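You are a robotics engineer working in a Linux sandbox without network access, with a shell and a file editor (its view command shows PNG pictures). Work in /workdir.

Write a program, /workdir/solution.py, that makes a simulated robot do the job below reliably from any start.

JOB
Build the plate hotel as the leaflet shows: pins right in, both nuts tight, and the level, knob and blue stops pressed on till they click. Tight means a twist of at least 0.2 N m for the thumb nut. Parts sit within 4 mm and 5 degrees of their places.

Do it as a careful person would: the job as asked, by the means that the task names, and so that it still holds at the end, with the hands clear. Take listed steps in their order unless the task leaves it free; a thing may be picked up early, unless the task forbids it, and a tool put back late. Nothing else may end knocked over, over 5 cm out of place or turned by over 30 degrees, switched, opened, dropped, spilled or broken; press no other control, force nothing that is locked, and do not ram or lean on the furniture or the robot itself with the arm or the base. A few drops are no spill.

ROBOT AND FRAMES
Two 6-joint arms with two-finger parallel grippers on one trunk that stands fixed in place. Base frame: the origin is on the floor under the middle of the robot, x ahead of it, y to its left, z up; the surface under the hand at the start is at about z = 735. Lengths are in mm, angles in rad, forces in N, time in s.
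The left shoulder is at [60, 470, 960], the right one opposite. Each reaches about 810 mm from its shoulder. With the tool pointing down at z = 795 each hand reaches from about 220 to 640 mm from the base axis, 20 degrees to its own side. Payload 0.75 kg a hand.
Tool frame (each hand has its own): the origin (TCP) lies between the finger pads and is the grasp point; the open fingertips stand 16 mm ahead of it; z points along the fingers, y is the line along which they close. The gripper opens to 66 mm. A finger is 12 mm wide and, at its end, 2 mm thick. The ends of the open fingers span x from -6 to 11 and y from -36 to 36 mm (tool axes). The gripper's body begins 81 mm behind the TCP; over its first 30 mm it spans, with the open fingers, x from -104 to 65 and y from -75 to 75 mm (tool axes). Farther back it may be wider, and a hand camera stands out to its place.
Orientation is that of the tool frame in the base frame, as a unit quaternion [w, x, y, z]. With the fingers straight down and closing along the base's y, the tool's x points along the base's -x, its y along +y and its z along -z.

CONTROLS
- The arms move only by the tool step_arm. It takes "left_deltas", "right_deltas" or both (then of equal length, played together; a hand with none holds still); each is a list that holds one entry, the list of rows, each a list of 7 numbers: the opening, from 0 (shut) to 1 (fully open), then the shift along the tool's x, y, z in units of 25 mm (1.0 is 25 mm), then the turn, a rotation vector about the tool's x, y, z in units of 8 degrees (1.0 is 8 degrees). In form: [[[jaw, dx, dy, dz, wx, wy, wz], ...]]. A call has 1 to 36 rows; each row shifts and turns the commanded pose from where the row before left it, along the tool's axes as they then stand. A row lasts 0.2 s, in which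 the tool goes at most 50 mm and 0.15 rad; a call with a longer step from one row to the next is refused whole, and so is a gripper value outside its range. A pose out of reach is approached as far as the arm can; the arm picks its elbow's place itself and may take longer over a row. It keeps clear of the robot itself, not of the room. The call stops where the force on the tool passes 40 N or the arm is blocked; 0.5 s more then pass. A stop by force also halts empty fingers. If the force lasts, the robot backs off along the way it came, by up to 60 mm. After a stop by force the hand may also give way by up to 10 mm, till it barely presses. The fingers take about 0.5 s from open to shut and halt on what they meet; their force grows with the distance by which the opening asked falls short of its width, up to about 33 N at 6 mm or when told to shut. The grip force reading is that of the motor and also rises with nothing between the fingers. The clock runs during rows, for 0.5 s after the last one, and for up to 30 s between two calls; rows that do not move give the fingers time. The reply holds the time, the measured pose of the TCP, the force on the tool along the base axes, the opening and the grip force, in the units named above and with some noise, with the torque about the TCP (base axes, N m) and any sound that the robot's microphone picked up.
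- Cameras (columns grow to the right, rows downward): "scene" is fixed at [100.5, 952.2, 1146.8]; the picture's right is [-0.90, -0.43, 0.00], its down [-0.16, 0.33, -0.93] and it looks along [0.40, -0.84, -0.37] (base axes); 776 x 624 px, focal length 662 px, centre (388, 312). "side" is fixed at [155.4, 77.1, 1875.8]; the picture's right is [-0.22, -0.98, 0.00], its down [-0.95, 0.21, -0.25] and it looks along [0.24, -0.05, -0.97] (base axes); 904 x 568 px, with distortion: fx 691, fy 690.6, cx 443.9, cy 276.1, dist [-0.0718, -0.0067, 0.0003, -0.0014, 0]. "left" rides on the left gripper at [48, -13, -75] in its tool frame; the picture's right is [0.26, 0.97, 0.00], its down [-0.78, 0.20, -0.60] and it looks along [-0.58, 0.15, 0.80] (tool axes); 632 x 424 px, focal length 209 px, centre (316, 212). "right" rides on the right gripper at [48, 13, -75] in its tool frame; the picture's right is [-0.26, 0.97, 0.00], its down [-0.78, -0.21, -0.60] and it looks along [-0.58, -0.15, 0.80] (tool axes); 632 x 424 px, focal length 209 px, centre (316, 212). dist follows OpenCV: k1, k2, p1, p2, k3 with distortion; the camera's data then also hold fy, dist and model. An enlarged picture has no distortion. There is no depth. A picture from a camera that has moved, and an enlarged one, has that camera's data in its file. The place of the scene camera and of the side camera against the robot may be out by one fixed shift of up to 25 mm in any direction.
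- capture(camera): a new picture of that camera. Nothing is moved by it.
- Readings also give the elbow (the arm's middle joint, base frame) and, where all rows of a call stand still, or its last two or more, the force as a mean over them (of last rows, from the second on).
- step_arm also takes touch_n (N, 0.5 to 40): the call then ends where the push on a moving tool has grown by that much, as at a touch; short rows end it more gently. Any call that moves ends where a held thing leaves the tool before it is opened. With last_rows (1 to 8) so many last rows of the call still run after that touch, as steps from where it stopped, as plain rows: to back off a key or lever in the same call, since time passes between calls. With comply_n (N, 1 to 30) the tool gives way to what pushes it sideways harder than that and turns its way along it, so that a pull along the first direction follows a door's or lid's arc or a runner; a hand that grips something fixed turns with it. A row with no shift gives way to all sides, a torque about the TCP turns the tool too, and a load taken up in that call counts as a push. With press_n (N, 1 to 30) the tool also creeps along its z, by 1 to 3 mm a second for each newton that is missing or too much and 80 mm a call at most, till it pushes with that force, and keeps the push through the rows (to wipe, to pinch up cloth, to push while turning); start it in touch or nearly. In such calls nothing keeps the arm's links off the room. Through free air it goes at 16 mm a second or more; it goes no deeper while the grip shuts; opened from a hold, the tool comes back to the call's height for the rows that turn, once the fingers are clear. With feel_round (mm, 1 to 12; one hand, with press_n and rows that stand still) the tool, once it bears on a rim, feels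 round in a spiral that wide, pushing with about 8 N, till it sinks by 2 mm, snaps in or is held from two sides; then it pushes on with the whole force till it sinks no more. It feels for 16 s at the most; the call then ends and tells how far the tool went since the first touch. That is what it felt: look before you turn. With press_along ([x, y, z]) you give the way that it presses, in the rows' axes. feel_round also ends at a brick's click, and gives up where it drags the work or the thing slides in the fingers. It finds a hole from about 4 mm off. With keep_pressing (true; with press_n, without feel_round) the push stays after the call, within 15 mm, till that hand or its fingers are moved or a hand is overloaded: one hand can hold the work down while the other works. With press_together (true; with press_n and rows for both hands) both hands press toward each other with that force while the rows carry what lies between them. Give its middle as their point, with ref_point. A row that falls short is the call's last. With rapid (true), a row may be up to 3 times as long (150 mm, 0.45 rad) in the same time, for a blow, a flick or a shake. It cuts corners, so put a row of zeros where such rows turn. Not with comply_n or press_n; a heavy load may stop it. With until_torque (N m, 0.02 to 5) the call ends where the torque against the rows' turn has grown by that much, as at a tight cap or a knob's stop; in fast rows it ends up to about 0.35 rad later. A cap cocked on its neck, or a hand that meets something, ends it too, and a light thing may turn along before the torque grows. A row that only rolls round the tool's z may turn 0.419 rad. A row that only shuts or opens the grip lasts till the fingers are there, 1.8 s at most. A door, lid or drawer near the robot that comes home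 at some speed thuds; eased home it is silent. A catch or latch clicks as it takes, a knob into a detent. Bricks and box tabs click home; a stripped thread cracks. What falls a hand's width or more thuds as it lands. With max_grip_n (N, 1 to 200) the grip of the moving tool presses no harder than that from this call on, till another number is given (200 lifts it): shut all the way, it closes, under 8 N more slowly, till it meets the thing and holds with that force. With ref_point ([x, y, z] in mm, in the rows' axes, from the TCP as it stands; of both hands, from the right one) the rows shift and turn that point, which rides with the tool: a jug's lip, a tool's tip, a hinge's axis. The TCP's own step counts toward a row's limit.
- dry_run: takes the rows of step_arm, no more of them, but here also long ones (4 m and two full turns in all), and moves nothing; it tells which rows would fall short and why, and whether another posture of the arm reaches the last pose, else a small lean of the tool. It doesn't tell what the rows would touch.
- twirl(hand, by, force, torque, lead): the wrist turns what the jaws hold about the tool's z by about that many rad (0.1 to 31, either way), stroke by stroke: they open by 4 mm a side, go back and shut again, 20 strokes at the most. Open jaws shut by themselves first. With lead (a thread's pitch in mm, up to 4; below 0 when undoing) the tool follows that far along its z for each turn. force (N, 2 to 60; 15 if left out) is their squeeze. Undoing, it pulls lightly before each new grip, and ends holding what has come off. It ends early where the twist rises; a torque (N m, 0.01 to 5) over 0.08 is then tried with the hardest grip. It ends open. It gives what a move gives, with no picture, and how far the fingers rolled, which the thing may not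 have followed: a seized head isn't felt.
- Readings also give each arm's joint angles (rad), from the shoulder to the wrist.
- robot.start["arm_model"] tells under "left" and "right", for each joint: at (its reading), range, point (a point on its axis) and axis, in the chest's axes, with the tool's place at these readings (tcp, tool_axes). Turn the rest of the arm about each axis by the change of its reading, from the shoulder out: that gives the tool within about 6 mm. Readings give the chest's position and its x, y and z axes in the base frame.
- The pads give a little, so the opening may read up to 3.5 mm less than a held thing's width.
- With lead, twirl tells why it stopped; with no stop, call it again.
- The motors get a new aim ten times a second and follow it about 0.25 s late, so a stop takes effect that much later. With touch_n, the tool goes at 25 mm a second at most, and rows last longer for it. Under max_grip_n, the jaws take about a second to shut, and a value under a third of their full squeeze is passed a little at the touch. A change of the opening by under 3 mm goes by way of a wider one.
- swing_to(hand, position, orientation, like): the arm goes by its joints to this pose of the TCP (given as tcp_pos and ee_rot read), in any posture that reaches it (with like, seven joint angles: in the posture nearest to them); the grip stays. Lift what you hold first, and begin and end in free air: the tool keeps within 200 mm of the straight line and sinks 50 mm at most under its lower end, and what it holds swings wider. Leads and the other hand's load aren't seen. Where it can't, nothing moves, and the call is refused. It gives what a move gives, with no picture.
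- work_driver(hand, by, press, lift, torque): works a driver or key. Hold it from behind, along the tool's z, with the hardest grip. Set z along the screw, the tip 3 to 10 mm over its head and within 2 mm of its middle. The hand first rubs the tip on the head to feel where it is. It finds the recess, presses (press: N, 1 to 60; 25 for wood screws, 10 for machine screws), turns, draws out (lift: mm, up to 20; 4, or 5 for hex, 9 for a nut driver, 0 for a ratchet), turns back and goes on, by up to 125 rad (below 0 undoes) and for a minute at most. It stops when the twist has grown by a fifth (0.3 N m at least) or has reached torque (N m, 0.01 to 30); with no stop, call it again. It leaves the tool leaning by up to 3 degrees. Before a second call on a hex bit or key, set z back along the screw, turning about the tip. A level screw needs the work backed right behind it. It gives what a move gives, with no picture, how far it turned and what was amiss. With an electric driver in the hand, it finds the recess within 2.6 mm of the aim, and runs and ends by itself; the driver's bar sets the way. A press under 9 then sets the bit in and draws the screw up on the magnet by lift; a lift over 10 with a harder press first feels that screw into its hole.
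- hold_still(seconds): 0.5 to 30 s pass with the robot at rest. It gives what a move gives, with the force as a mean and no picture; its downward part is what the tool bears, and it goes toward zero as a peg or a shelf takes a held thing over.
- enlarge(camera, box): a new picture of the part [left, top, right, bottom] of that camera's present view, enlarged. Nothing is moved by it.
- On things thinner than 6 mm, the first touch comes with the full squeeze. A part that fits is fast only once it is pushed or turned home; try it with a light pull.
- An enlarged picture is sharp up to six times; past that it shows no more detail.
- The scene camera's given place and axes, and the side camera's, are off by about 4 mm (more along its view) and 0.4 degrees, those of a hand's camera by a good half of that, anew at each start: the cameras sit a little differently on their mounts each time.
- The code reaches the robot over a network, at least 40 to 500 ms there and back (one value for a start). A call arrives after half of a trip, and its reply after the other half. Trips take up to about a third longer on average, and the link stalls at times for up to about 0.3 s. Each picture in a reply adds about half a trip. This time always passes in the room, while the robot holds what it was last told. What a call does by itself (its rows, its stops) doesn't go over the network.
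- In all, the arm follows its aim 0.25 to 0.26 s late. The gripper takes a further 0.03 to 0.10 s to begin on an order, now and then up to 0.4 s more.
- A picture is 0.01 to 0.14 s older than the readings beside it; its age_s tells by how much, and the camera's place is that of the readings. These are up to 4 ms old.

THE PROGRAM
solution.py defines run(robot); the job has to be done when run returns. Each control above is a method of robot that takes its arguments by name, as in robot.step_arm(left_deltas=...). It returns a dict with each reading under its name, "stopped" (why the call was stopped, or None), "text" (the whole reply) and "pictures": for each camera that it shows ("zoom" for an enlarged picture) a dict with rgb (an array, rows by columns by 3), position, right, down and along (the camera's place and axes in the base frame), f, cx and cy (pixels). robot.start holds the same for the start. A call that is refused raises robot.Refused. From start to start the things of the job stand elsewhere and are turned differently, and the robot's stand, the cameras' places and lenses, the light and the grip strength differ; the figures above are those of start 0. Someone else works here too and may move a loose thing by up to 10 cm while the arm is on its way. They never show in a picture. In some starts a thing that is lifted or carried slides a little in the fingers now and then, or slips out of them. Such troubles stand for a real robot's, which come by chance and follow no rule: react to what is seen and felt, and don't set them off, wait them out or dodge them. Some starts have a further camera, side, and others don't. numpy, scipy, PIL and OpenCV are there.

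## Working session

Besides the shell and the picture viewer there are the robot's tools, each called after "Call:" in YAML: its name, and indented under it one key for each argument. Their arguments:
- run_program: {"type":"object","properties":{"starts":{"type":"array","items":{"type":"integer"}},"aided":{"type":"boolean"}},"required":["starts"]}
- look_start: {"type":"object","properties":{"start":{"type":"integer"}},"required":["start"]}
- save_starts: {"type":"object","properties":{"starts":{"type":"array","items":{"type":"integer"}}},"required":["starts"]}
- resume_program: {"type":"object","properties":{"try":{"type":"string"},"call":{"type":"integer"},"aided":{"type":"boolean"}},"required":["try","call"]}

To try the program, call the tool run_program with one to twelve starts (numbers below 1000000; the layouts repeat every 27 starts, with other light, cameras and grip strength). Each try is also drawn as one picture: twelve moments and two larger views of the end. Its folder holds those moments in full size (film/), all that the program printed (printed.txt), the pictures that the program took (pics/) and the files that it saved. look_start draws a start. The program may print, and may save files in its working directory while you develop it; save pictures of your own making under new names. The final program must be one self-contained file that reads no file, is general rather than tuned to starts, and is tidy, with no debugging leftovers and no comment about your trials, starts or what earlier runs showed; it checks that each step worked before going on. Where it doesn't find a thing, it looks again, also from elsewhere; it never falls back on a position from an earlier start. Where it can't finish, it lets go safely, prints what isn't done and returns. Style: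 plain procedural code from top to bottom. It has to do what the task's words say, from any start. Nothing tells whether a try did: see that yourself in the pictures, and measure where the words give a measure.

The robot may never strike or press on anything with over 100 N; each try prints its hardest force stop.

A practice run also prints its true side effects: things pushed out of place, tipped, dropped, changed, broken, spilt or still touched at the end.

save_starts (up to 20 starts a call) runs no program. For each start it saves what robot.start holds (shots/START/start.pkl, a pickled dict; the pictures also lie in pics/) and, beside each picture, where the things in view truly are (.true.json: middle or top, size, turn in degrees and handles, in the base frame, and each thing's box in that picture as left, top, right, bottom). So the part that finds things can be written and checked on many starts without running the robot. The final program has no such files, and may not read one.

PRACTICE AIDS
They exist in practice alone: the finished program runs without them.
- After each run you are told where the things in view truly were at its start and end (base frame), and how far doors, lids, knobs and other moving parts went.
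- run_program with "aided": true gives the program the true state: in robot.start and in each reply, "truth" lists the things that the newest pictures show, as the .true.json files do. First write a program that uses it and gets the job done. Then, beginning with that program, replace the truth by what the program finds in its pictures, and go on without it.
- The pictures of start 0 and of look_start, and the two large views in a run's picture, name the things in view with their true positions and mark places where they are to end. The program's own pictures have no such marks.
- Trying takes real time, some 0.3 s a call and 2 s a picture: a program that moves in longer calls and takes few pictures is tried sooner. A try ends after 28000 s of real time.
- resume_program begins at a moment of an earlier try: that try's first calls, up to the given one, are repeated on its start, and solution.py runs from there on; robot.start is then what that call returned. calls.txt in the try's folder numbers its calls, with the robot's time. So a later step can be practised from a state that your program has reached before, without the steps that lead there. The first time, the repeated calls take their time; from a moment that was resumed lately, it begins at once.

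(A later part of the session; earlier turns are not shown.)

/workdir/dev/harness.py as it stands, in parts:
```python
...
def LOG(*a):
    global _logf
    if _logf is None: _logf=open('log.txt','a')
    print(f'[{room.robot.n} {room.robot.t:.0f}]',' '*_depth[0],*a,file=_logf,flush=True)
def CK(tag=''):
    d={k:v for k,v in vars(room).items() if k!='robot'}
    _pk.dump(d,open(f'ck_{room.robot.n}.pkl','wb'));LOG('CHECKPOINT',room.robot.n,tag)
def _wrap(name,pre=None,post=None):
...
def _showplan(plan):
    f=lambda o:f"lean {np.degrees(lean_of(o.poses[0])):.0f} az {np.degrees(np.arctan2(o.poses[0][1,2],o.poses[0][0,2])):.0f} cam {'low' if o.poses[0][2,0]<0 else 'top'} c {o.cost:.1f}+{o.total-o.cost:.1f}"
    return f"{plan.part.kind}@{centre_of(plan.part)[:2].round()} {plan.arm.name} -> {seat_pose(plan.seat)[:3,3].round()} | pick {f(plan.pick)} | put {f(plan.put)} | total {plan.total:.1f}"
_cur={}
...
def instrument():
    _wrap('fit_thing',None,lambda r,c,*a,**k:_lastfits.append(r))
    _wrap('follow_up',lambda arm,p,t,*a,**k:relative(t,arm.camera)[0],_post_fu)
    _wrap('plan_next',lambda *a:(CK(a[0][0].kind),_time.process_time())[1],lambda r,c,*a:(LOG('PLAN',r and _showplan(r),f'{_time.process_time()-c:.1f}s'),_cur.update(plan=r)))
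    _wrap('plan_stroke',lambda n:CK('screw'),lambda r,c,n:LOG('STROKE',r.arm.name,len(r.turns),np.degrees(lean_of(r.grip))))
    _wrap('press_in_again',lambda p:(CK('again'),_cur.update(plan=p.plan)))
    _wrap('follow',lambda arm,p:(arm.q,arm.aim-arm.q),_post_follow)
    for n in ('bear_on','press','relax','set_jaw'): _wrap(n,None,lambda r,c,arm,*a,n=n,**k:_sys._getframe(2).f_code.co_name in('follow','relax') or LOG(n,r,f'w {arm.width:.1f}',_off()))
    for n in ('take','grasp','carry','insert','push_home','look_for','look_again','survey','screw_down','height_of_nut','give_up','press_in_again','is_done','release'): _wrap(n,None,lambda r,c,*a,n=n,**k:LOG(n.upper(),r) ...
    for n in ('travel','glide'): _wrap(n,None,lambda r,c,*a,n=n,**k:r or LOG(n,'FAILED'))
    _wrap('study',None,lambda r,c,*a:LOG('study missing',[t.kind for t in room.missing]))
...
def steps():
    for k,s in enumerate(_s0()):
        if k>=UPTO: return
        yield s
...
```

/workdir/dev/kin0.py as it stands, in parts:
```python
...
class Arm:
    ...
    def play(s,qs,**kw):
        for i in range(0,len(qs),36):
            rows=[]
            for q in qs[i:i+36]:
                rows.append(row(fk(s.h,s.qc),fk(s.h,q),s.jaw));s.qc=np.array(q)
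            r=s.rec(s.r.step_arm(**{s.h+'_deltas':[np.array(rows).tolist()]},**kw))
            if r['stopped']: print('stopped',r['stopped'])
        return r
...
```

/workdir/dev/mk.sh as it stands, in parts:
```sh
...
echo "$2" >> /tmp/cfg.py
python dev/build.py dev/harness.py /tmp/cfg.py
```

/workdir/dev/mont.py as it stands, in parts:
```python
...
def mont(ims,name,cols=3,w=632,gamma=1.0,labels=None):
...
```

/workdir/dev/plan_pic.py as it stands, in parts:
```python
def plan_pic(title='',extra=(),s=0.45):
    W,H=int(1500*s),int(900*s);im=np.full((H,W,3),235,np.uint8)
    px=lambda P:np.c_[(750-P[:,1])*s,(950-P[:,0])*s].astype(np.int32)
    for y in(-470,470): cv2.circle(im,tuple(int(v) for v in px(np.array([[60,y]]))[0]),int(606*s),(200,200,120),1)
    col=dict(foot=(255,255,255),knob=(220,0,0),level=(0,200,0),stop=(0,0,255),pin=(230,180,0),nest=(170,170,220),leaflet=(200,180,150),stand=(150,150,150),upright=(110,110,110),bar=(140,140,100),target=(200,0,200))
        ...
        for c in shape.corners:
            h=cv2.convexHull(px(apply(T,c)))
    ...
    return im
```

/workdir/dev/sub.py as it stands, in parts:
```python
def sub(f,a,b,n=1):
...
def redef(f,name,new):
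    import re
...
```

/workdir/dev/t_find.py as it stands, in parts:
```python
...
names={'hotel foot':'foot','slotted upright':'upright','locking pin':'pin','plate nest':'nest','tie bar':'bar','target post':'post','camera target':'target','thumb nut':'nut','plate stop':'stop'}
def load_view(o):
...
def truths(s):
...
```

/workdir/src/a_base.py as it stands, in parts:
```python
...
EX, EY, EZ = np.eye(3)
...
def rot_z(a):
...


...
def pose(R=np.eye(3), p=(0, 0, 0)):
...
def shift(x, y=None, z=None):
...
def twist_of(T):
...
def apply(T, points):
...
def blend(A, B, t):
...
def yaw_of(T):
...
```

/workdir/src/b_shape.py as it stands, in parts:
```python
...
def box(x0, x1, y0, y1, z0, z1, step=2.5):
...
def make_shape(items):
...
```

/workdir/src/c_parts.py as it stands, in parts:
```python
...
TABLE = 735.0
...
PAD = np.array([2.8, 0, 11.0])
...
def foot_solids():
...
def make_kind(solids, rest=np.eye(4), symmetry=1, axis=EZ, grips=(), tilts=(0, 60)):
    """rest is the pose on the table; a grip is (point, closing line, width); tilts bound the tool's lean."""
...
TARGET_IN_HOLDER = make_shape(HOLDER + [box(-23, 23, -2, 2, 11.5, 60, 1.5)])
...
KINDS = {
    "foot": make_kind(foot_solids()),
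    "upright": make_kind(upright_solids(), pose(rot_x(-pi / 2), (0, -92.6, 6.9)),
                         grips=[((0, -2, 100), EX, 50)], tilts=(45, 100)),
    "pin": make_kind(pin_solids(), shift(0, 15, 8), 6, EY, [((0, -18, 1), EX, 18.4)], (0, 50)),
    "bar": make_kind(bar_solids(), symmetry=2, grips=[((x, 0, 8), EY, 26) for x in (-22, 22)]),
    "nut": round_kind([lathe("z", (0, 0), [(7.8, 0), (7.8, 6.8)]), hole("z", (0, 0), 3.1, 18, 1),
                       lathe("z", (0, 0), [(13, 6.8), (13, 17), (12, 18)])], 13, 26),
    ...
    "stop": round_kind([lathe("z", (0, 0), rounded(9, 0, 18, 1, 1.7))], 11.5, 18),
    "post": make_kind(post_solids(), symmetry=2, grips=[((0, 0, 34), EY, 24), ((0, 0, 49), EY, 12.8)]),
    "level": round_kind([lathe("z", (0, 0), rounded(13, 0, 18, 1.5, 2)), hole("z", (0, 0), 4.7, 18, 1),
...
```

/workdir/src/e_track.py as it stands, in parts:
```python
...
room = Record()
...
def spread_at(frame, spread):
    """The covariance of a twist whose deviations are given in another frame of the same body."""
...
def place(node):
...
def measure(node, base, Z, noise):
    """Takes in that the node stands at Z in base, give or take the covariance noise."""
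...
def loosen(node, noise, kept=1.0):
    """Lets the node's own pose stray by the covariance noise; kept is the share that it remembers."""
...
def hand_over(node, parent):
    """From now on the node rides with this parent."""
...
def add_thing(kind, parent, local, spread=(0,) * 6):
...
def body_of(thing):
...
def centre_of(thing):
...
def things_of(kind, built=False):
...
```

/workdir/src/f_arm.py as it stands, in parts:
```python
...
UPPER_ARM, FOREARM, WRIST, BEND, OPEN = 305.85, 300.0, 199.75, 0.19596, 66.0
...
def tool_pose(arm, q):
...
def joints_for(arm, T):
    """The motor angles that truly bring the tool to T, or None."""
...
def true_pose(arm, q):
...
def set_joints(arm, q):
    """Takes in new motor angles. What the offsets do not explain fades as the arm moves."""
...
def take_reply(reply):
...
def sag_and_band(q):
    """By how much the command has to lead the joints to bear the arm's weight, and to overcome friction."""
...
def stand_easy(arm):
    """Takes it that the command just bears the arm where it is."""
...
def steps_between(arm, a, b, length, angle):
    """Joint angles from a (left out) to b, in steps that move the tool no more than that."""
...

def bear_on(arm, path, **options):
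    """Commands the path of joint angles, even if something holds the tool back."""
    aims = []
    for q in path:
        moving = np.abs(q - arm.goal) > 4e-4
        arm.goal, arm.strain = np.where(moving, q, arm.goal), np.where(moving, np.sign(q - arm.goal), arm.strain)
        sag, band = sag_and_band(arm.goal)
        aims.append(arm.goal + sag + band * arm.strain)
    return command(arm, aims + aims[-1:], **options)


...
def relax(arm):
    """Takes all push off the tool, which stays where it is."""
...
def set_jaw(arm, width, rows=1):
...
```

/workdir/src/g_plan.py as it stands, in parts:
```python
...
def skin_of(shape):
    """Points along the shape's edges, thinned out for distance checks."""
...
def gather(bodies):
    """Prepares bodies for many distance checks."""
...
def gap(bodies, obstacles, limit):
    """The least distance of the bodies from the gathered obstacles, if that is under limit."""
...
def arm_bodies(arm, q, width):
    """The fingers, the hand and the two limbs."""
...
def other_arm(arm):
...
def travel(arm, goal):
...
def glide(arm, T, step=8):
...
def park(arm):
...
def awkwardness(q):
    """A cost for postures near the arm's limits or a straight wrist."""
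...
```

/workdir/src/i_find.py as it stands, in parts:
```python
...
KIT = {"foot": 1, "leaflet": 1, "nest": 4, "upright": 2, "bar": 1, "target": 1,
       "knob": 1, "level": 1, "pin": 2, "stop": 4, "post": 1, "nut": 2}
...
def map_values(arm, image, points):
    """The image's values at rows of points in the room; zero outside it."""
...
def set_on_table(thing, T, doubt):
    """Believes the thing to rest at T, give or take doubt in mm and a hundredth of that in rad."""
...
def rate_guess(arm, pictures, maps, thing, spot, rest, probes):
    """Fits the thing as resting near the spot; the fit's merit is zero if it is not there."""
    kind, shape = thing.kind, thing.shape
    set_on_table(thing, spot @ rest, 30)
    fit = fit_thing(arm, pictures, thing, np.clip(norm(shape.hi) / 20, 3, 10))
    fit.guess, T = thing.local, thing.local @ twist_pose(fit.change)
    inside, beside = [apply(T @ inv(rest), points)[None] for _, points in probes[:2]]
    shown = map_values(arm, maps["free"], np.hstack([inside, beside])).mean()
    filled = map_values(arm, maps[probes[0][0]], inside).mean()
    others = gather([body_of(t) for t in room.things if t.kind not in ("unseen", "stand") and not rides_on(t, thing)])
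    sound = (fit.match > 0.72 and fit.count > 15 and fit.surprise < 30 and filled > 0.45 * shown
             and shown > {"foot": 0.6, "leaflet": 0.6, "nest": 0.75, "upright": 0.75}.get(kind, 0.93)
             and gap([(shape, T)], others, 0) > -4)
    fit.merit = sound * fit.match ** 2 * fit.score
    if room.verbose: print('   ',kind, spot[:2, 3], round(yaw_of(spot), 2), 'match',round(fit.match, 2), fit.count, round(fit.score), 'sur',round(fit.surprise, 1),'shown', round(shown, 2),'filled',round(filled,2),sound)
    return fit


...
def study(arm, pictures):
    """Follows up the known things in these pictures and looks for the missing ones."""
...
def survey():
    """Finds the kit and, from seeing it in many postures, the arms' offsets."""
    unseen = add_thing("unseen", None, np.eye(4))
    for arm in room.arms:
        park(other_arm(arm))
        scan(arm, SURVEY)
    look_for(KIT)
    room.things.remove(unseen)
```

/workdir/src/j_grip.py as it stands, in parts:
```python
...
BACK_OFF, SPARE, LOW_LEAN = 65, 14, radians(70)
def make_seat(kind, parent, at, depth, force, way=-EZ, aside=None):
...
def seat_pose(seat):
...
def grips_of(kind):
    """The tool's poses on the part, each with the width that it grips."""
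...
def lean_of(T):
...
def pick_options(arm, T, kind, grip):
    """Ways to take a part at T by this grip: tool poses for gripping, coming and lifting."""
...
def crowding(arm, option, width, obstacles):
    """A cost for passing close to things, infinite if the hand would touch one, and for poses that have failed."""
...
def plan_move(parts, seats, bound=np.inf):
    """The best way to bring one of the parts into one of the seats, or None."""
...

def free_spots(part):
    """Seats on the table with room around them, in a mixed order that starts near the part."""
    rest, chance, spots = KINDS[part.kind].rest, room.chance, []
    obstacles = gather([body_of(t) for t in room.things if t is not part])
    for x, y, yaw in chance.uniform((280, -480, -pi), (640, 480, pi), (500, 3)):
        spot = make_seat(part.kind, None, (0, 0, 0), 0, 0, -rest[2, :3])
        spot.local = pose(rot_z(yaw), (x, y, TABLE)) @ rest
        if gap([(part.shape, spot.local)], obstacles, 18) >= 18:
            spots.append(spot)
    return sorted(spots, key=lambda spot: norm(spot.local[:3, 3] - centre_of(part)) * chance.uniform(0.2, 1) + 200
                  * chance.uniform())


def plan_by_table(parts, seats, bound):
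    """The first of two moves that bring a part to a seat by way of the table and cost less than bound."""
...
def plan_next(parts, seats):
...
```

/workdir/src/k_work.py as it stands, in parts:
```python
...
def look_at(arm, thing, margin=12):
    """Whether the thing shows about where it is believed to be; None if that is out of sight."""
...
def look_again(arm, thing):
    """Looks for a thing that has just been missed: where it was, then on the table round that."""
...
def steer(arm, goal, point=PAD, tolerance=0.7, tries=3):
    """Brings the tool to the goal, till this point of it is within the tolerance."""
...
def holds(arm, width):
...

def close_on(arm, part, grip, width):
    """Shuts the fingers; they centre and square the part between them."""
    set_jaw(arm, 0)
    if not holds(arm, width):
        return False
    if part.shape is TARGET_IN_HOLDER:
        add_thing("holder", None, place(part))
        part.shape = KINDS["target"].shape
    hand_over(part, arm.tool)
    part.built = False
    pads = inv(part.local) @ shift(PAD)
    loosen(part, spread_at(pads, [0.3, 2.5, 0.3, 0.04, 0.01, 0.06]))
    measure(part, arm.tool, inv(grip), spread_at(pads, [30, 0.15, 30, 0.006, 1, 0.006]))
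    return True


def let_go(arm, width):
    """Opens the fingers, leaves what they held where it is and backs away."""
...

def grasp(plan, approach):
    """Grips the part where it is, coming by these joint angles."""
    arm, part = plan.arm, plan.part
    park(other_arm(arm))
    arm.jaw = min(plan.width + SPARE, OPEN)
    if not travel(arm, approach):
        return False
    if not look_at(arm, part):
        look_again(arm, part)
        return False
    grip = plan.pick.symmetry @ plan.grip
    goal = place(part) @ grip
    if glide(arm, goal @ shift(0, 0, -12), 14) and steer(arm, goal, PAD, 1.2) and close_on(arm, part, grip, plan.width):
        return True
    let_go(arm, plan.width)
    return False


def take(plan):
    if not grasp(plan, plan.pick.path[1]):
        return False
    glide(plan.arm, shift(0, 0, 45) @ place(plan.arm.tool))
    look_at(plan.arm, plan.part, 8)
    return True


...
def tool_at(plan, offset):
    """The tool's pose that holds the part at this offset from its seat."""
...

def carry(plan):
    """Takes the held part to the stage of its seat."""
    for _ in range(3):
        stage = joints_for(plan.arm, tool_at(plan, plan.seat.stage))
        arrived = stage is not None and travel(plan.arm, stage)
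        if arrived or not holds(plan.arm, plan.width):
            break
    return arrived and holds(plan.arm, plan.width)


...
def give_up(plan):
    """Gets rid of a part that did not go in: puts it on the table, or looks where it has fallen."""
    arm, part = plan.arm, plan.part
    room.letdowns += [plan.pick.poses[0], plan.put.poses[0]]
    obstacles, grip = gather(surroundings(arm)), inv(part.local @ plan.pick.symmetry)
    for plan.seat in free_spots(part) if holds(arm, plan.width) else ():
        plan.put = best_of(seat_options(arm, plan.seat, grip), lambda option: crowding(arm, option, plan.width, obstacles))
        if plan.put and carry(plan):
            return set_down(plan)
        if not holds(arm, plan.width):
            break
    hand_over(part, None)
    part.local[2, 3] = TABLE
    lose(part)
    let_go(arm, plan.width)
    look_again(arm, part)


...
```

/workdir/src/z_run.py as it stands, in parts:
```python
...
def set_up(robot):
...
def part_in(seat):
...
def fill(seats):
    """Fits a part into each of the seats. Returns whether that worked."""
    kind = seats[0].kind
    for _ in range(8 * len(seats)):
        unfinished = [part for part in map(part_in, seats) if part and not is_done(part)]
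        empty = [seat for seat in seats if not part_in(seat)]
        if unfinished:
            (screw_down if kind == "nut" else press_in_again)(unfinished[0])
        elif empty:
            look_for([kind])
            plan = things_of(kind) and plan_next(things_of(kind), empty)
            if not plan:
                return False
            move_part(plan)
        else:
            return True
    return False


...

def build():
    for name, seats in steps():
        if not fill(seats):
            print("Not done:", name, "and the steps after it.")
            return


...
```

View /workdir/v/a.png

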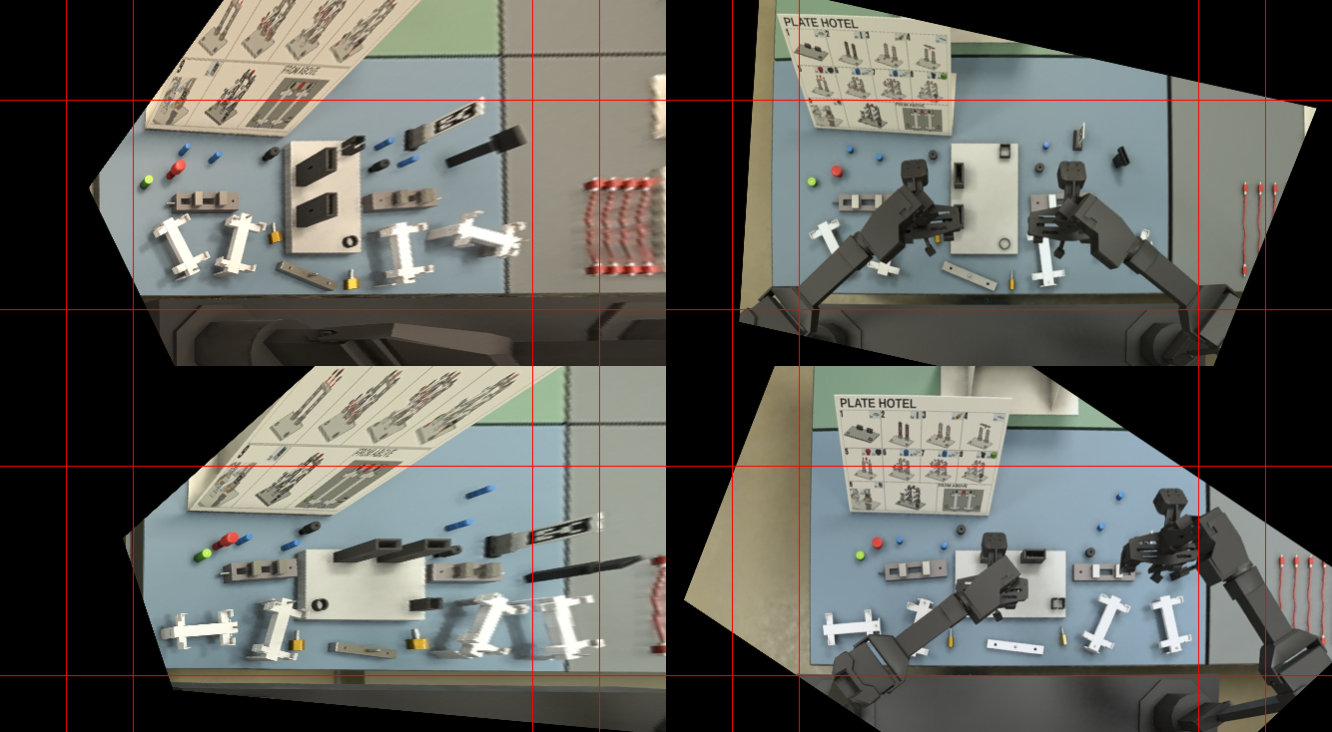

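```bash
cd /workdir; cat > src/m_site.py <<'EOF'
# ---------------------------------------------------------------- making room
# The hands can build the hotel only with its front toward them, and cannot reach behind its tower.

SITE = pose(rot_z(-pi / 2), (440, -30, TABLE))
PLATE = make_shape([box(-165, 165, -100, 100, 0, 55, 8)])
TOWER = make_shape([box(-90, 90, 55, 95, 0, 240, 8)])
SHELVES = make_shape([box(-110, 110, -105, 55, 0, 165, 8)])


def stands_well(foot):
    miss = twist_of(inv(SITE) @ place(foot))
    return abs(miss[0]) < 75 and -60 < miss[1] < 35 and abs(miss[5]) < 0.12


def way_of(foot):
    """The poses by which the foot is drawn near, then to the middle, and then turned."""
    T, way = place(foot), []
    stops = [T, pose(T[:3, :3], (SITE[0, 3], *T[1:3, 3])), pose(T[:3, :3], (*SITE[:2, 3], T[2, 3])), SITE]
    for A, B in zip(stops, stops[1:]) if not stands_well(foot) else ():
        move = twist_of(inv(A) @ B)
        count = int(max(norm(move[:3]) / 15, norm(move[3:]) / 0.1))
        way += [blend(A, B, (k + 1) / count) for k in range(count)]
    return way


def loose_parts():
    return [t for t in room.things if KINDS[t.kind].grips and t.kind not in ("foot", "target") and t.parent is None]


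def can_be_taken(part, site):
    """Whether a hand will get at the part when its turn comes."""
    built = {"upright": [], **dict.fromkeys(("pin", "bar", "nut", "knob"), [TOWER])}.get(part.kind, [TOWER, SHELVES])
    obstacles = gather([(shape, site) for shape in [KINDS["foot"].shape] + built]
                       + [body_of(t) for t in room.things if t.kind in ("stand", "leaflet", "target")])
    return any(option.cost + crowding(arm, option, width, obstacles) < 3
               for (grip, width), arm in itertools.product(grips_of(part.kind), room.arms)
               for option in pick_options(arm, place(part), part.kind, grip) if option.cost < 3)


def put_aside(part, lies_badly):
    """Takes the part to a free spot where lies_badly(part) does not hold. False if there is no way to."""
    lying, plans = part.local, []
    for spot in free_spots(part)[:80]:
        part.local = spot.local
        bad, part.local = lies_badly(part), lying
        plans += [plan for plan in [not bad and plan_move([part], [spot])] if plan]
        if len(plans) > 3:
            break
    if plans:
        move_part(min(plans, key=lambda plan: plan.total))
    return bool(plans)


def clear_around(parts):
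    """Moves one neighbour away from these parts."""
    near = gather([body_of(part) for part in parts])

    def distance(other):
        return gap([body_of(other)], near, 90)
    return any(put_aside(other, lambda t: distance(t) < 90)
               for other in sorted(loose_parts(), key=distance) if other not in parts and distance(other) < 90)


def hauls_for(arm, foot, way):
    """The grips on the foot by which the arm can follow the start of the way."""
    found = []
    for grip, width in grips_of("foot"):
        path = []
        for T in [place(foot) @ grip @ shift(0, 0, -BACK_OFF)] + [T @ grip for T in [place(foot)] + way[:12]]:
            q = joints_for(arm, T)
            if q is None or awkwardness(q) > 0.9 or (path and np.abs(q - path[-1]).max() > 0.6):
                break
            path.append(q)
        if len(path) > 2 and lean_of(grip) < radians(55):
            found.append(Record(arm=arm, grip=grip, width=width, path=path, point=apply(grip, PAD)))
    return found


def plan_haul(foot, way):
    """A grip for each hand, far apart, with which both follow the way for long; or None."""
    def merit(pair):
        lever = min(norm(pair[0].point - pair[1].point), 220)
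        return min(len(hand.path) - 2 for hand in pair) * lever ** 2 * (lever > 100) / (
            1 + sum(0.3 * lean_of(hand.grip) ** 2 + 0.03 * hand.point[2] * (hand.point[2] < 20) for hand in pair))

    def is_clear(pair):
        for angles in zip(*[hand.path for hand in pair]):
            left, right = [arm_bodies(hand.arm, q, hand.width + SPARE) for hand, q in zip(pair, angles)]
            if gap(left, gather(right), 25) < 25 or gap(left[:4] + right[:4], obstacles, 8) < 8:
                return False
        return True
    obstacles = gather([body_of(t) for t in room.things if t is not foot])
    pairs = sorted(itertools.product(*[hauls_for(arm, foot, way) for arm in room.arms]), key=merit, reverse=True)
    return next((pair for pair in pairs if merit(pair) > 0 and is_clear(pair)), None)


def haul(foot, hands):
    """Grips the foot with both hands and slides it over the table."""
    holding = []
    for hand in hands:
        if reach_for(hand.arm, foot, hand.grip, hand.width, hand.path[0]):
            holding.append(hand)
    if len(holding) == 2:
        count = min(len(hand.path) for hand in hands)
        play([(hand.arm, aims_for(hand.arm, np.repeat(hand.path[2:count], 2, axis=0))) for hand in hands])
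        for hand in hands:
            relax(hand.arm)
        now, own = [apply(place(hand.arm.tool), PAD) for hand in hands], [hand.point for hand in hands]
        R = rot_z(np.arctan2(*(now[1] - now[0])[1::-1]) - np.arctan2(*(own[1] - own[0])[1::-1]))
        set_on_table(foot, pose(R, (*(np.mean(now, 0) - R @ np.mean(own, 0))[:2], TABLE)), 5)
    for hand in holding:
        let_go(hand.arm, hand.width)
    if not look_at(hands[0].arm, foot):
        look_again(hands[0].arm, foot)


def make_room(foot):
    """Brings the foot to where it can be worked on, and first every part out of its way and into reach."""
    for _ in range(45):
        if not look_for(["foot"]):
            return False
        way = way_of(foot)
        swept, site = gather([(PLATE, T) for T in way]), SITE if way else place(foot)

        def lies_badly(part, margin=22):
            return gap([body_of(part)], swept, margin) < margin or not can_be_taken(part, site)
        if not any(put_aside(part, lies_badly) for part in loose_parts() if lies_badly(part, 8)):
            hands = way and plan_haul(foot, way)
            if not hands:
                break
            haul(foot, hands)
    return stands_well(foot)
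EOF
cat > /tmp/e.py <<'EOF'
exec(open('/workdir/dev/sub.py').read())
redef('src/f_arm.py','command','''def play(moves, **options):
    """Plays pairs of an arm and its commanded joint angles. Returns False if the robot stopped the move."""
    for first in range(0, len(moves[0][1]), 36):
        rows = {}
        for arm, aims in moves:
            for q in aims[first:first + 36]:
                step = twist_of(inv(tool_pose(arm, arm.aim)) @ tool_pose(arm, q))
                row = [float(v) for v in (arm.jaw / OPEN, *step[:3] / 25, *step[3:] / radians(8))]
                rows.setdefault(arm.name + "_deltas", [[]])[0].append(row)
                arm.aim = q
        reply = take_reply(room.robot.step_arm(**rows, **options))
        if reply["stopped"] or "out of reach" in reply["text"]:
            for arm, _ in moves:
                stand_easy(arm)
            return False
    return True


def command(arm, aims, **options):
    return play([(arm, [q for a, b in zip([arm.aim] + aims, aims) for q in steps_between(arm, a, b, 48, 0.147)])],
                **options)


def aims_for(arm, path):
    """The commanded joint angles that take the arm along the path."""
    aims = []
    for q in path:
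        moving = np.abs(q - arm.goal) > 4e-4
        arm.goal, arm.strain = np.where(moving, q, arm.goal), np.where(moving, np.sign(q - arm.goal), arm.strain)
        sag, band = sag_and_band(arm.goal)
        aims.append(arm.goal + sag + band * arm.strain)
    return aims + aims[-1:]
''')
redef('src/f_arm.py','bear_on','''def bear_on(arm, path, **options):
    """Commands the path of joint angles, even if something holds the tool back."""
    return command(arm, aims_for(arm, path), **options)
''')
sub('src/m_site.py','''        play([(hand.arm, aims_for(hand.arm, np.repeat(hand.path[2:count], 2, axis=0))) for hand in hands])
''','''        paths = [np.linspace(a, b, 3)[1:] for hand in hands
                 for a, b in zip([hand.arm.q] + hand.path[2:count], hand.path[2:count])]
        play([(hand.arm, aims_for(hand.arm, path)) for hand, path in zip(hands, np.reshape(paths, (2, -1, 6)))])
''')
redef('src/k_work.py','close_on','''def reach_for(arm, thing, grip, width, approach):
    """Comes by these joint angles and shuts the fingers on the thing. Backs away if that fails."""
    arm.jaw = min(width + SPARE, OPEN)
    if not travel(arm, approach):
        return False
    if not look_at(arm, thing):
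        look_again(arm, thing)
        return False
    goal = place(thing) @ grip
    if glide(arm, goal @ shift(0, 0, -12), 14) and steer(arm, goal, PAD, 1.2):
        set_jaw(arm, 0)
        if holds(arm, width):
            return True
    let_go(arm, width)
    return False
''')
redef('src/k_work.py','grasp','''def grasp(plan, approach):
    """Grips the part where it is; the fingers centre and square it between them."""
    arm, part, grip = plan.arm, plan.part, plan.pick.symmetry @ plan.grip
    park(other_arm(arm))
    if not reach_for(arm, part, grip, plan.width, approach):
        return False
    if part.shape is TARGET_IN_HOLDER:
        add_thing("holder", None, place(part))
        part.shape = KINDS["target"].shape
    hand_over(part, arm.tool)
    part.built = False
    pads = inv(part.local) @ shift(PAD)
    loosen(part, spread_at(pads, [0.3, 2.5, 0.3, 0.04, 0.01, 0.06]))
    measure(part, arm.tool, inv(grip), spread_at(pads, [30, 0.15, 30, 0.006, 1, 0.006]))
    return True
''')
sub('src/k_work.py','''    look_at(plan.arm, plan.part, 8)
    return True
''','''    if not look_at(plan.arm, plan.part, 8):
        set_jaw(plan.arm, 0, 3)
    return True
''')
redef('src/k_work.py','carry','''def carry(plan):
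    """Takes the held part to the stage of its seat."""
    for _ in range(3):
        stage = joints_for(plan.arm, tool_at(plan, plan.seat.stage))
        if holds(plan.arm, plan.width) and stage is not None and travel(plan.arm, stage):
            return holds(plan.arm, plan.width)
    return False
''')
sub('src/c_parts.py','''"foot": make_kind(foot_solids()),''','''"foot": make_kind(foot_solids(), grips=[((x, 75.8, 42), EY, 28) for x in (-60, 60)]
                      + [((138, -59.8, 23), EY, 30), ((138, -59.8, 23), EX, 36)]),''')
sub('src/c_parts.py','''grips=[((x, 0, 8), EY, 26) for x in (-22, 22)]),''','''
                     grips=[((x, 0, 8), EY, 26) for x in (-22, 22)] + [((0, 0, 17.5), EX, 8)]),''')
sub('src/c_parts.py','''symmetry=2, 
''','''symmetry=2,
''')
sub('src/c_parts.py','''symmetry=2, grips=[((0, 0, 34), EY, 24), ((0, 0, 49), EY, 12.8)]),''','''symmetry=2,
                      grips=[((0, 0, 34), EY, 24), ((0, 0, 49), EY, 12.8), ((0, 0, 50), EX, 53.2)]),''')
sub('src/m_site.py',''' / (
            1 + sum(0.3 * lean_of(hand.grip) ** 2 + 0.03 * hand.point[2] * (hand.point[2] < 20) for hand in pair))''',''' / (
            1 + sum(0.3 * lean_of(hand.grip) ** 2 for hand in pair))''')
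redef('src/j_grip.py','free_spots','''def free_spots(part):
    """Seats on the table with room around them, in a mixed order that starts near the part."""
    rest, chance, spots = KINDS[part.kind].rest, room.chance, []
    obstacles = gather([body_of(t) for t in room.things if t is not part])
    lo, hi = np.maximum(room.bench[0], (215, -600)), np.minimum(room.bench[1], (720, 600))
    for x, y, yaw in chance.uniform((*lo, -pi), (*hi, pi), (1200, 3)):
        spot = make_seat(part.kind, None, (0, 0, 0), 0, 0, -rest[2, :3])
        spot.local = pose(rot_z(yaw), (x, y, TABLE)) @ rest
        outline = apply(spot.local, skin_of(part.shape))[:, :2]
        if (outline > lo).all() and (outline < hi).all() and gap([(part.shape, spot.local)], obstacles, 18) >= 18:
            spots.append(spot)
    return sorted(spots, key=lambda spot: norm(spot.local[:3, 3] - centre_of(part)) * chance.uniform(0.2, 1)
                  + 200 * chance.uniform())
''')
sub('src/i_find.py','''    room.things.remove(unseen)
''','''    room.things.remove(unseen)
    mark_bench()


def mark_bench():
    """Takes the ground that the kit covers as safe to put things on."""
    points = np.vstack([apply(place(t), skin_of(t.shape)) for t in room.things if t.kind in KIT] + [[450, 0, 0]])
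    room.bench = points[:, :2].min(0), points[:, :2].max(0)
''')
sub('src/i_find.py','''    shown = map_values(arm, maps["free"], np.hstack([inside, beside])).mean()
''','''    shown = map_values(arm, maps["free"], np.hstack([inside, inside, beside])).mean()
''')
sub('src/i_find.py','''.get(kind, 0.93)''','''.get(kind, 0.88)''')
sub('src/z_run.py','''            look_for([kind])
            plan = things_of(kind) and plan_next(things_of(kind), empty)
            if not plan:
                return False
            move_part(plan)
''','''            look_for([kind, "foot"])
            plan = things_of("foot") and things_of(kind) and plan_next(things_of(kind), empty)
            if plan:
                move_part(plan)
            elif not (things_of("foot") and things_of(kind) and clear_around(things_of(kind))):
                return False
''')
sub('src/z_run.py','''def build():
''','''def build():
    if not (things_of("foot") and make_room(things_of("foot")[0])):
        print("Not done: the foot could not be found or brought into reach, and nothing is built.")
        return
''')
sub('dev/harness.py',"_wrap('plan_stroke'","""_wrap('move_part',lambda p:(p.seat.parent is None and 'put_aside' in [_sys._getframe(k).f_code.co_name for k in(2,3)] and (CK('aside'),LOG('PLAN ASIDE',_showplan(p))),_cur.update(plan=p)))
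    _wrap('haul',lambda f,h:(CK('haul'),LOG('HAUL from',place(f)[:2,3].round(),np.degrees(yaw_of(place(f))).round(),[(x.point[:2].round(),len(x.path)-2,np.degrees(lean_of(x.grip)).round()) for x in h])),lambda r,c,f,h:LOG('HAULED to',place(f)[:2,3].round(),np.degrees(yaw_of(place(f))).round()))
    _wrap('play',None,lambda r,c,m,**k:len(m)>1 and LOG('play',r,[(np.array(room.robot.last[a.name+'_force']).round(),(place(a.tool)[:3,3]-true_pose(a,a.goal)[:3,3]).round(),a.width) for a,_ in m]))
    _wrap('plan_stroke'""")
EOF
python /tmp/e.py
cat > dev/t_plan.py <<'EOF'
exec(open('dev/t_find.py').read().split("if __name__")[0]);exec(open('dev/plan_pic.py').read())
PARK=np.array([-0.25, -0.6, 1.9, 0, 1.3, 0])
def world(s,foot=None):
    st=pickle.load(open(f'shots/{s}/start.pkl','rb'));set_up(Record(start=st))
    for a in room.arms: set_joints(a,PARK)
    for t in truths(s):
        k=names[t['name']];c=t['centre'];R=rot_z(radians(t['yaw']))
        m=[u for u in room.missing if u.kind==k]
        if not m: continue
        T=pose(R,(c[0],c[1],TABLE))@KINDS[k].rest;m[0].local=T
        m[0].local=shift(*(np.array(c)-centre_of(m[0]))[:2],0)@T
        room.missing.remove(m[0]);room.things.append(m[0])
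    extra=pickle.load(open('data/extra.pkl','rb')).get(int(s)%27)
    if extra is None:
        y=0
        extra=[('leaflet',pose(rot_z(-pi/2),(690,290,TABLE))@KINDS['leaflet'].rest)]
        for k,p in(('knob',(560,400)),('level',(560,480)),('stop',(660,-250)),('stop',(640,-340)),('stop',(600,250)),('stop',(600,200))):
            for d in np.random.RandomState(1).normal(0,30,(50,2)):
                T=shift(*(p+d),TABLE)
                if gap([(KINDS[k].shape,T)],gather([body_of(t) for t in room.things]+[(KINDS[a].shape,b) for a,b in extra]),35)>=35: extra.append((k,T));break
    for k,T in extra:
        m=[u for u in room.missing if u.kind==k]
        if m and all(norm(T[:2,3]-place(t)[:2,3])>20 for t in things_of(k)): m[0].local=T;room.missing.remove(m[0]);room.things.append(m[0])
    if foot is not None: things_of('foot')[0].local=foot
    mark_bench()
def show(plan):
    a=plan.arm;f=lambda o:f"lean {np.degrees(lean_of(o.poses[0])):.0f} az {np.degrees(np.arctan2(o.poses[0][1,2],o.poses[0][0,2])):.0f} cam {'low' if o.poses[0][2,0]<0 else 'top'} c {o.cost:.1f}+{o.total-o.cost:.1f}"
    return f"{plan.part.kind} w{plan.width} {a.name} | pick {f(plan.pick)} | put {f(plan.put)} | total {plan.total:.1f}"
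log=[];ims=[];VERB=0
def press_in_again(p): pass
def look_for(k): return True
def is_done(p): return True
def move_part(plan):
    part,seat=plan.part,plan.seat
    if VERB: print(seat_pose(seat)[:3,3].round(),show(plan))
    if seat.parent is None: log.append(part.kind[:4]+'>')
    if plan.total>4: log.append(f'{part.kind}:{plan.total:.1f}')
    part.parent,part.local,part.built,part.shape=seat.parent,seat.local,seat.parent is not None,KINDS[part.kind].shape
def haul(foot,hands):
    n=min(len(h.path) for h in hands)-2;foot.local=way_of(foot)[n-1];log.append(f'haul{n}/{norm(hands[0].point-hands[1].point):.0f}')
def sim(s,foot=None):
    world(s,foot);F=things_of('foot')[0];log.clear();t=time.process_time();head=f'{s} {place(F)[:2,3].round()} {np.degrees(yaw_of(place(F))):.0f}'
    if not make_room(F): log.append('ROOM FAIL')
    log.append('|');ims.append(plan_pic(s))
    for name,seats in steps():
        if not fill(seats):
            for seat in [x for x in seats if not part_in(x)]:
                k=seat.kind
                if things_of(k):
                    part=things_of(k)[0];log.append(f'{k}:FAIL@{centre_of(part)[:2].round()},{np.degrees(yaw_of(place(part))):.0f}')
                    part.parent,part.local,part.built=seat.parent,seat.local,True
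                else: log.append(k+':none')
    print(head,' '.join(log),f'{time.process_time()-t:.0f}s',flush=True)
if __name__=='__main__':
    VERB=int(sys.argv[1])
    for s in sys.argv[2:]: sim(s)
    mont(ims,f'v/p{sys.argv[2]}.png',cols=2,w=675)
EOF
cat > dev/extra.py <<'EOF'
exec(open('dev/t_find.py').read().split("if __name__")[0])
E=pickle.load(open('data/extra.pkl','rb')) if os.path.exists('data/extra.pkl') else {}
def note(s):
    F=things_of('foot')
    if not F or any(t.kind in('knob','level','stop','leaflet') for t in room.missing): return
    tr=[t for t in truths(s if s!=1 else 28) if t['name']=='hotel foot'][0]
    M=pose(rot_z(radians(tr['yaw'])),(*tr['centre'][:2],TABLE))@inv(place(F[0]))
    E[s]=[(t.kind,M@place(t)) for t in room.things if t.kind in('knob','level','stop','leaflet')]
if not E:
  for s in(3,8,11,15,19,23):
    st,out=pickle.load(open(f'data/survey{s}.pkl','rb'));set_up(Record(start=st))
    for o in out: study(*load_view(o))
    note(s)
for d in sorted(glob.glob('runs/0[2-9][0-9]_start*')):
    s=int(d.split('start')[1])%27;c=sorted(glob.glob(d+'/ck_*.pkl'),key=lambda f:int(f.split('ck_')[1][:-4]))
    if int(d[5:8])>=28 and s not in E and c:
        vars(room).update(pickle.load(open(c[0],'rb')))
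        if not any(t.built for t in room.things): note(s)
pickle.dump(E,open('data/extra.pkl','wb'));print(sorted(E))
EOF
python dev/extra.py; (OMP_NUM_THREADS=1 timeout 500 python dev/t_plan.py 0 0 11 15 19 20 2 4 6 8 10 13 > /tmp/p1.txt 2>&1 &); OMP_NUM_THREADS=1 timeout 450 python dev/t_plan.py 0 14 16 18 21 22 24 25 26 28 > /tmp/p2.txt 2>&1; sleep 45; cat /tmp/p1.txt /tmp/p2.txt
```

```text
[3, 5, 7, 8, 9, 10, 11, 12, 13, 14, 15, 16, 17, 18, 19, 23]
0 [496.  23.] 0 pin> upri> pin> bar> nut> ROOM FAIL | pin> knob> leve> bar> upright:FAIL@[485. 379.],0 pin> stop> pin:FAIL@[635. 498.],-101 nut> nest> nest:FAIL@[350. 304.],75 post:FAIL@[ 609. -380.],-157 target:FAIL@[ 675. -259.],-3 28s
11 [595. -73.] 1 upri> pin> bar> ROOM FAIL | nest> nest> pin> bar> stop> leve> upright:FAIL@[471. 286.],-2 pin> nest> nest> pin:FAIL@[295. 174.],103 nest> bar:FAIL@[264. -98.],-107 nest> stop> stop> nut:FAIL@[616. 124.],24 knob:4.0 stop> stop> leve> nest:FAIL@[502. 338.],67 nest:FAIL@[432. 194.],-24 stop> stop> post:FAIL@[ 541. -499.],96 level:4.0 target:FAIL@[ 450. -517.],10 46s
15 [624. -98.] 172 pin> pin> nest> bar> stop> haul12/241 haul12/241 haul5/241 ROOM FAIL | pin> pin> post> 18s
19 [469.   8.] 172 upri> pin> bar> nut> haul12/241 haul3/241 ROOM FAIL | upri> pin> pin> 13s
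20 [525. -15.] 92 pin> upri> pin> bar> haul12/241 haul12/241 haul7/241 haul1/241 ROOM FAIL | pin> post> nest> 15s
2 [405. -80.] -90 nut> | pin> pin> 9s
4 [455. -30.] -90 | pin> pin> nest:FAIL@[325. 445.],-62 post> 18s
6 [405.  20.] -90 | pin> nest> pin> 16s
8 [455. -30.] -90 | pin> pin> post> 14s
10 [455. -30.] -90 nut> nut> | pin> pin> post> 17s
13 [455. -30.] -90 nut> | pin> pin> 7s
14 [455. -80.] -90 nut> | pin> pin> nest:FAIL@[446. 433.],-96 15s
16 [405. -80.] -90 | pin> pin> nest:FAIL@[297. 335.],-93 20s
18 [405.  20.] -90 | pin> pin> post> 16s
21 [405.  20.] -90 | pin> pin> stop> nest> nest> 43s
22 [455. -30.] -90 | pin> pin> 8s
24 [405.  20.] -90 | pin> pin> 9s
25 [455. -30.] -90 | pin> pin> nest> nest:FAIL@[ 692. -156.],159 16s
26 [405.  20.] -90 | pin> pin> 9s
28 [405.  20.] -90 post> | pin> pin> post:FAIL@[637. 185.],-106 25s
```

```bash
cd /workdir; for s in 4 16 25 28; do python dev/t_plan.py 1 $s | grep -E "nest|post|FAIL" | cut -c1-150; done
```

```text
[437. -90. 799.] nest w30 right | pick lean 23 az 167 cam top c 0.1+0.0 | put lean 23 az 0 cam top c 0.0+0.0 | total 0.6
[437.  30. 799.] nest w30 right | pick lean 30 az -9 cam top c 0.5+0.2 | put lean 30 az 0 cam top c 0.2+0.0 | total 1.2
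[437.  30. 869.] nest w30 left | pick lean 23 az -7 cam top c 0.8+0.1 | put lean 23 az 0 cam top c 0.0+0.0 | total 1.5
[ 422. -402.  735.] post w53.2 right | pick lean 30 az 49 cam top c 0.2+0.0 | put lean 30 az -154 cam top c 0.0+0.0 | total 0.2
[ 395. -168.  749.] post w12.8 right | pick lean 30 az 116 cam low c 0.2+0.0 | put lean 30 az 90 cam low c 0.1+0.0 | total 0.3
4 [455. -30.] -90 | pin> pin> nest:FAIL@[325. 445.],-62 post> 18s
[387. -20. 799.] nest w30 right | pick lean 23 az 86 cam top c 0.2+0.0 | put lean 23 az 0 cam top c 0.0+0.0 | total 0.7
[ 387. -140.  799.] nest w30 right | pick lean 23 az -16 cam low c 0.5+0.6 | put lean 23 az 0 cam low c 0.0+1.1 | total 3.5
[387. -20. 869.] nest w30 left | pick lean 23 az -1 cam low c 0.2+0.0 | put lean 23 az 0 cam low c 0.0+0.0 | total 1.5
[ 345. -218.  749.] post w12.8 right | pick lean 30 az 103 cam low c 0.2+0.0 | put lean 30 az 90 cam low c 0.1+0.0 | total 0.5
16 [405. -80.] -90 | pin> pin> nest:FAIL@[297. 335.],-93 19s
[437.  30. 799.] nest w30 left | pick lean 23 az 0 cam top c 0.4+0.1 | put lean 23 az 0 cam top c 0.0+0.0 | total 1.2
[ 347. -404.  735.] nest w30 right | pick lean 0 az 0 cam top c 0.0+0.0 | put lean 0 az 0 cam top c 0.0+0.0 | total 0.0
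[437. -90. 799.] nest w30 right | pick lean 23 az 160 cam top c 0.1+0.0 | put lean 23 az 0 cam top c 0.0+0.0 | total 0.8
[437.  30. 869.] nest w30 left | pick lean 23 az 8 cam top c 1.0+0.2 | put lean 23 az 0 cam top c 0.0+0.0 | total 1.8
[ 395. -168.  749.] post w12.8 right | pick lean 30 az 104 cam low c 0.2+0.0 | put lean 30 az 90 cam low c 0.1+0.0 | total 0.5
25 [455. -30.] -90 | pin> pin> nest> nest:FAIL@[ 692. -156.],159 16s
[637. 185. 735.] post w53.2 left | pick lean 30 az -12 cam low c 0.2+0.0 | put lean 30 az -16 cam low c 0.0+0.0 | total 0.2
[387.  80. 799.] nest w30 left | pick lean 23 az 93 cam top c 0.2+0.0 | put lean 23 az 0 cam top c 0.0+0.0 | total 0.7
[387. -40. 799.] nest w30 right | pick lean 23 az -136 cam top c 0.1+0.0 | put lean 23 az 0 cam top c 0.0+0.0 | total 0.7
[387.  80. 869.] nest w30 left | pick lean 0 az 0 cam top c 0.0+0.0 | put lean 0 az 0 cam top c 0.0+0.0 | total 0.9
[387. -40. 869.] nest w30 right | pick lean 0 az 0 cam top c 0.0+0.0 | put lean 0 az 0 cam top c 0.1+0.0 | total 1.0
28 [405.  20.] -90 post> | pin> pin> post:FAIL@[637. 185.],-106 24s
```

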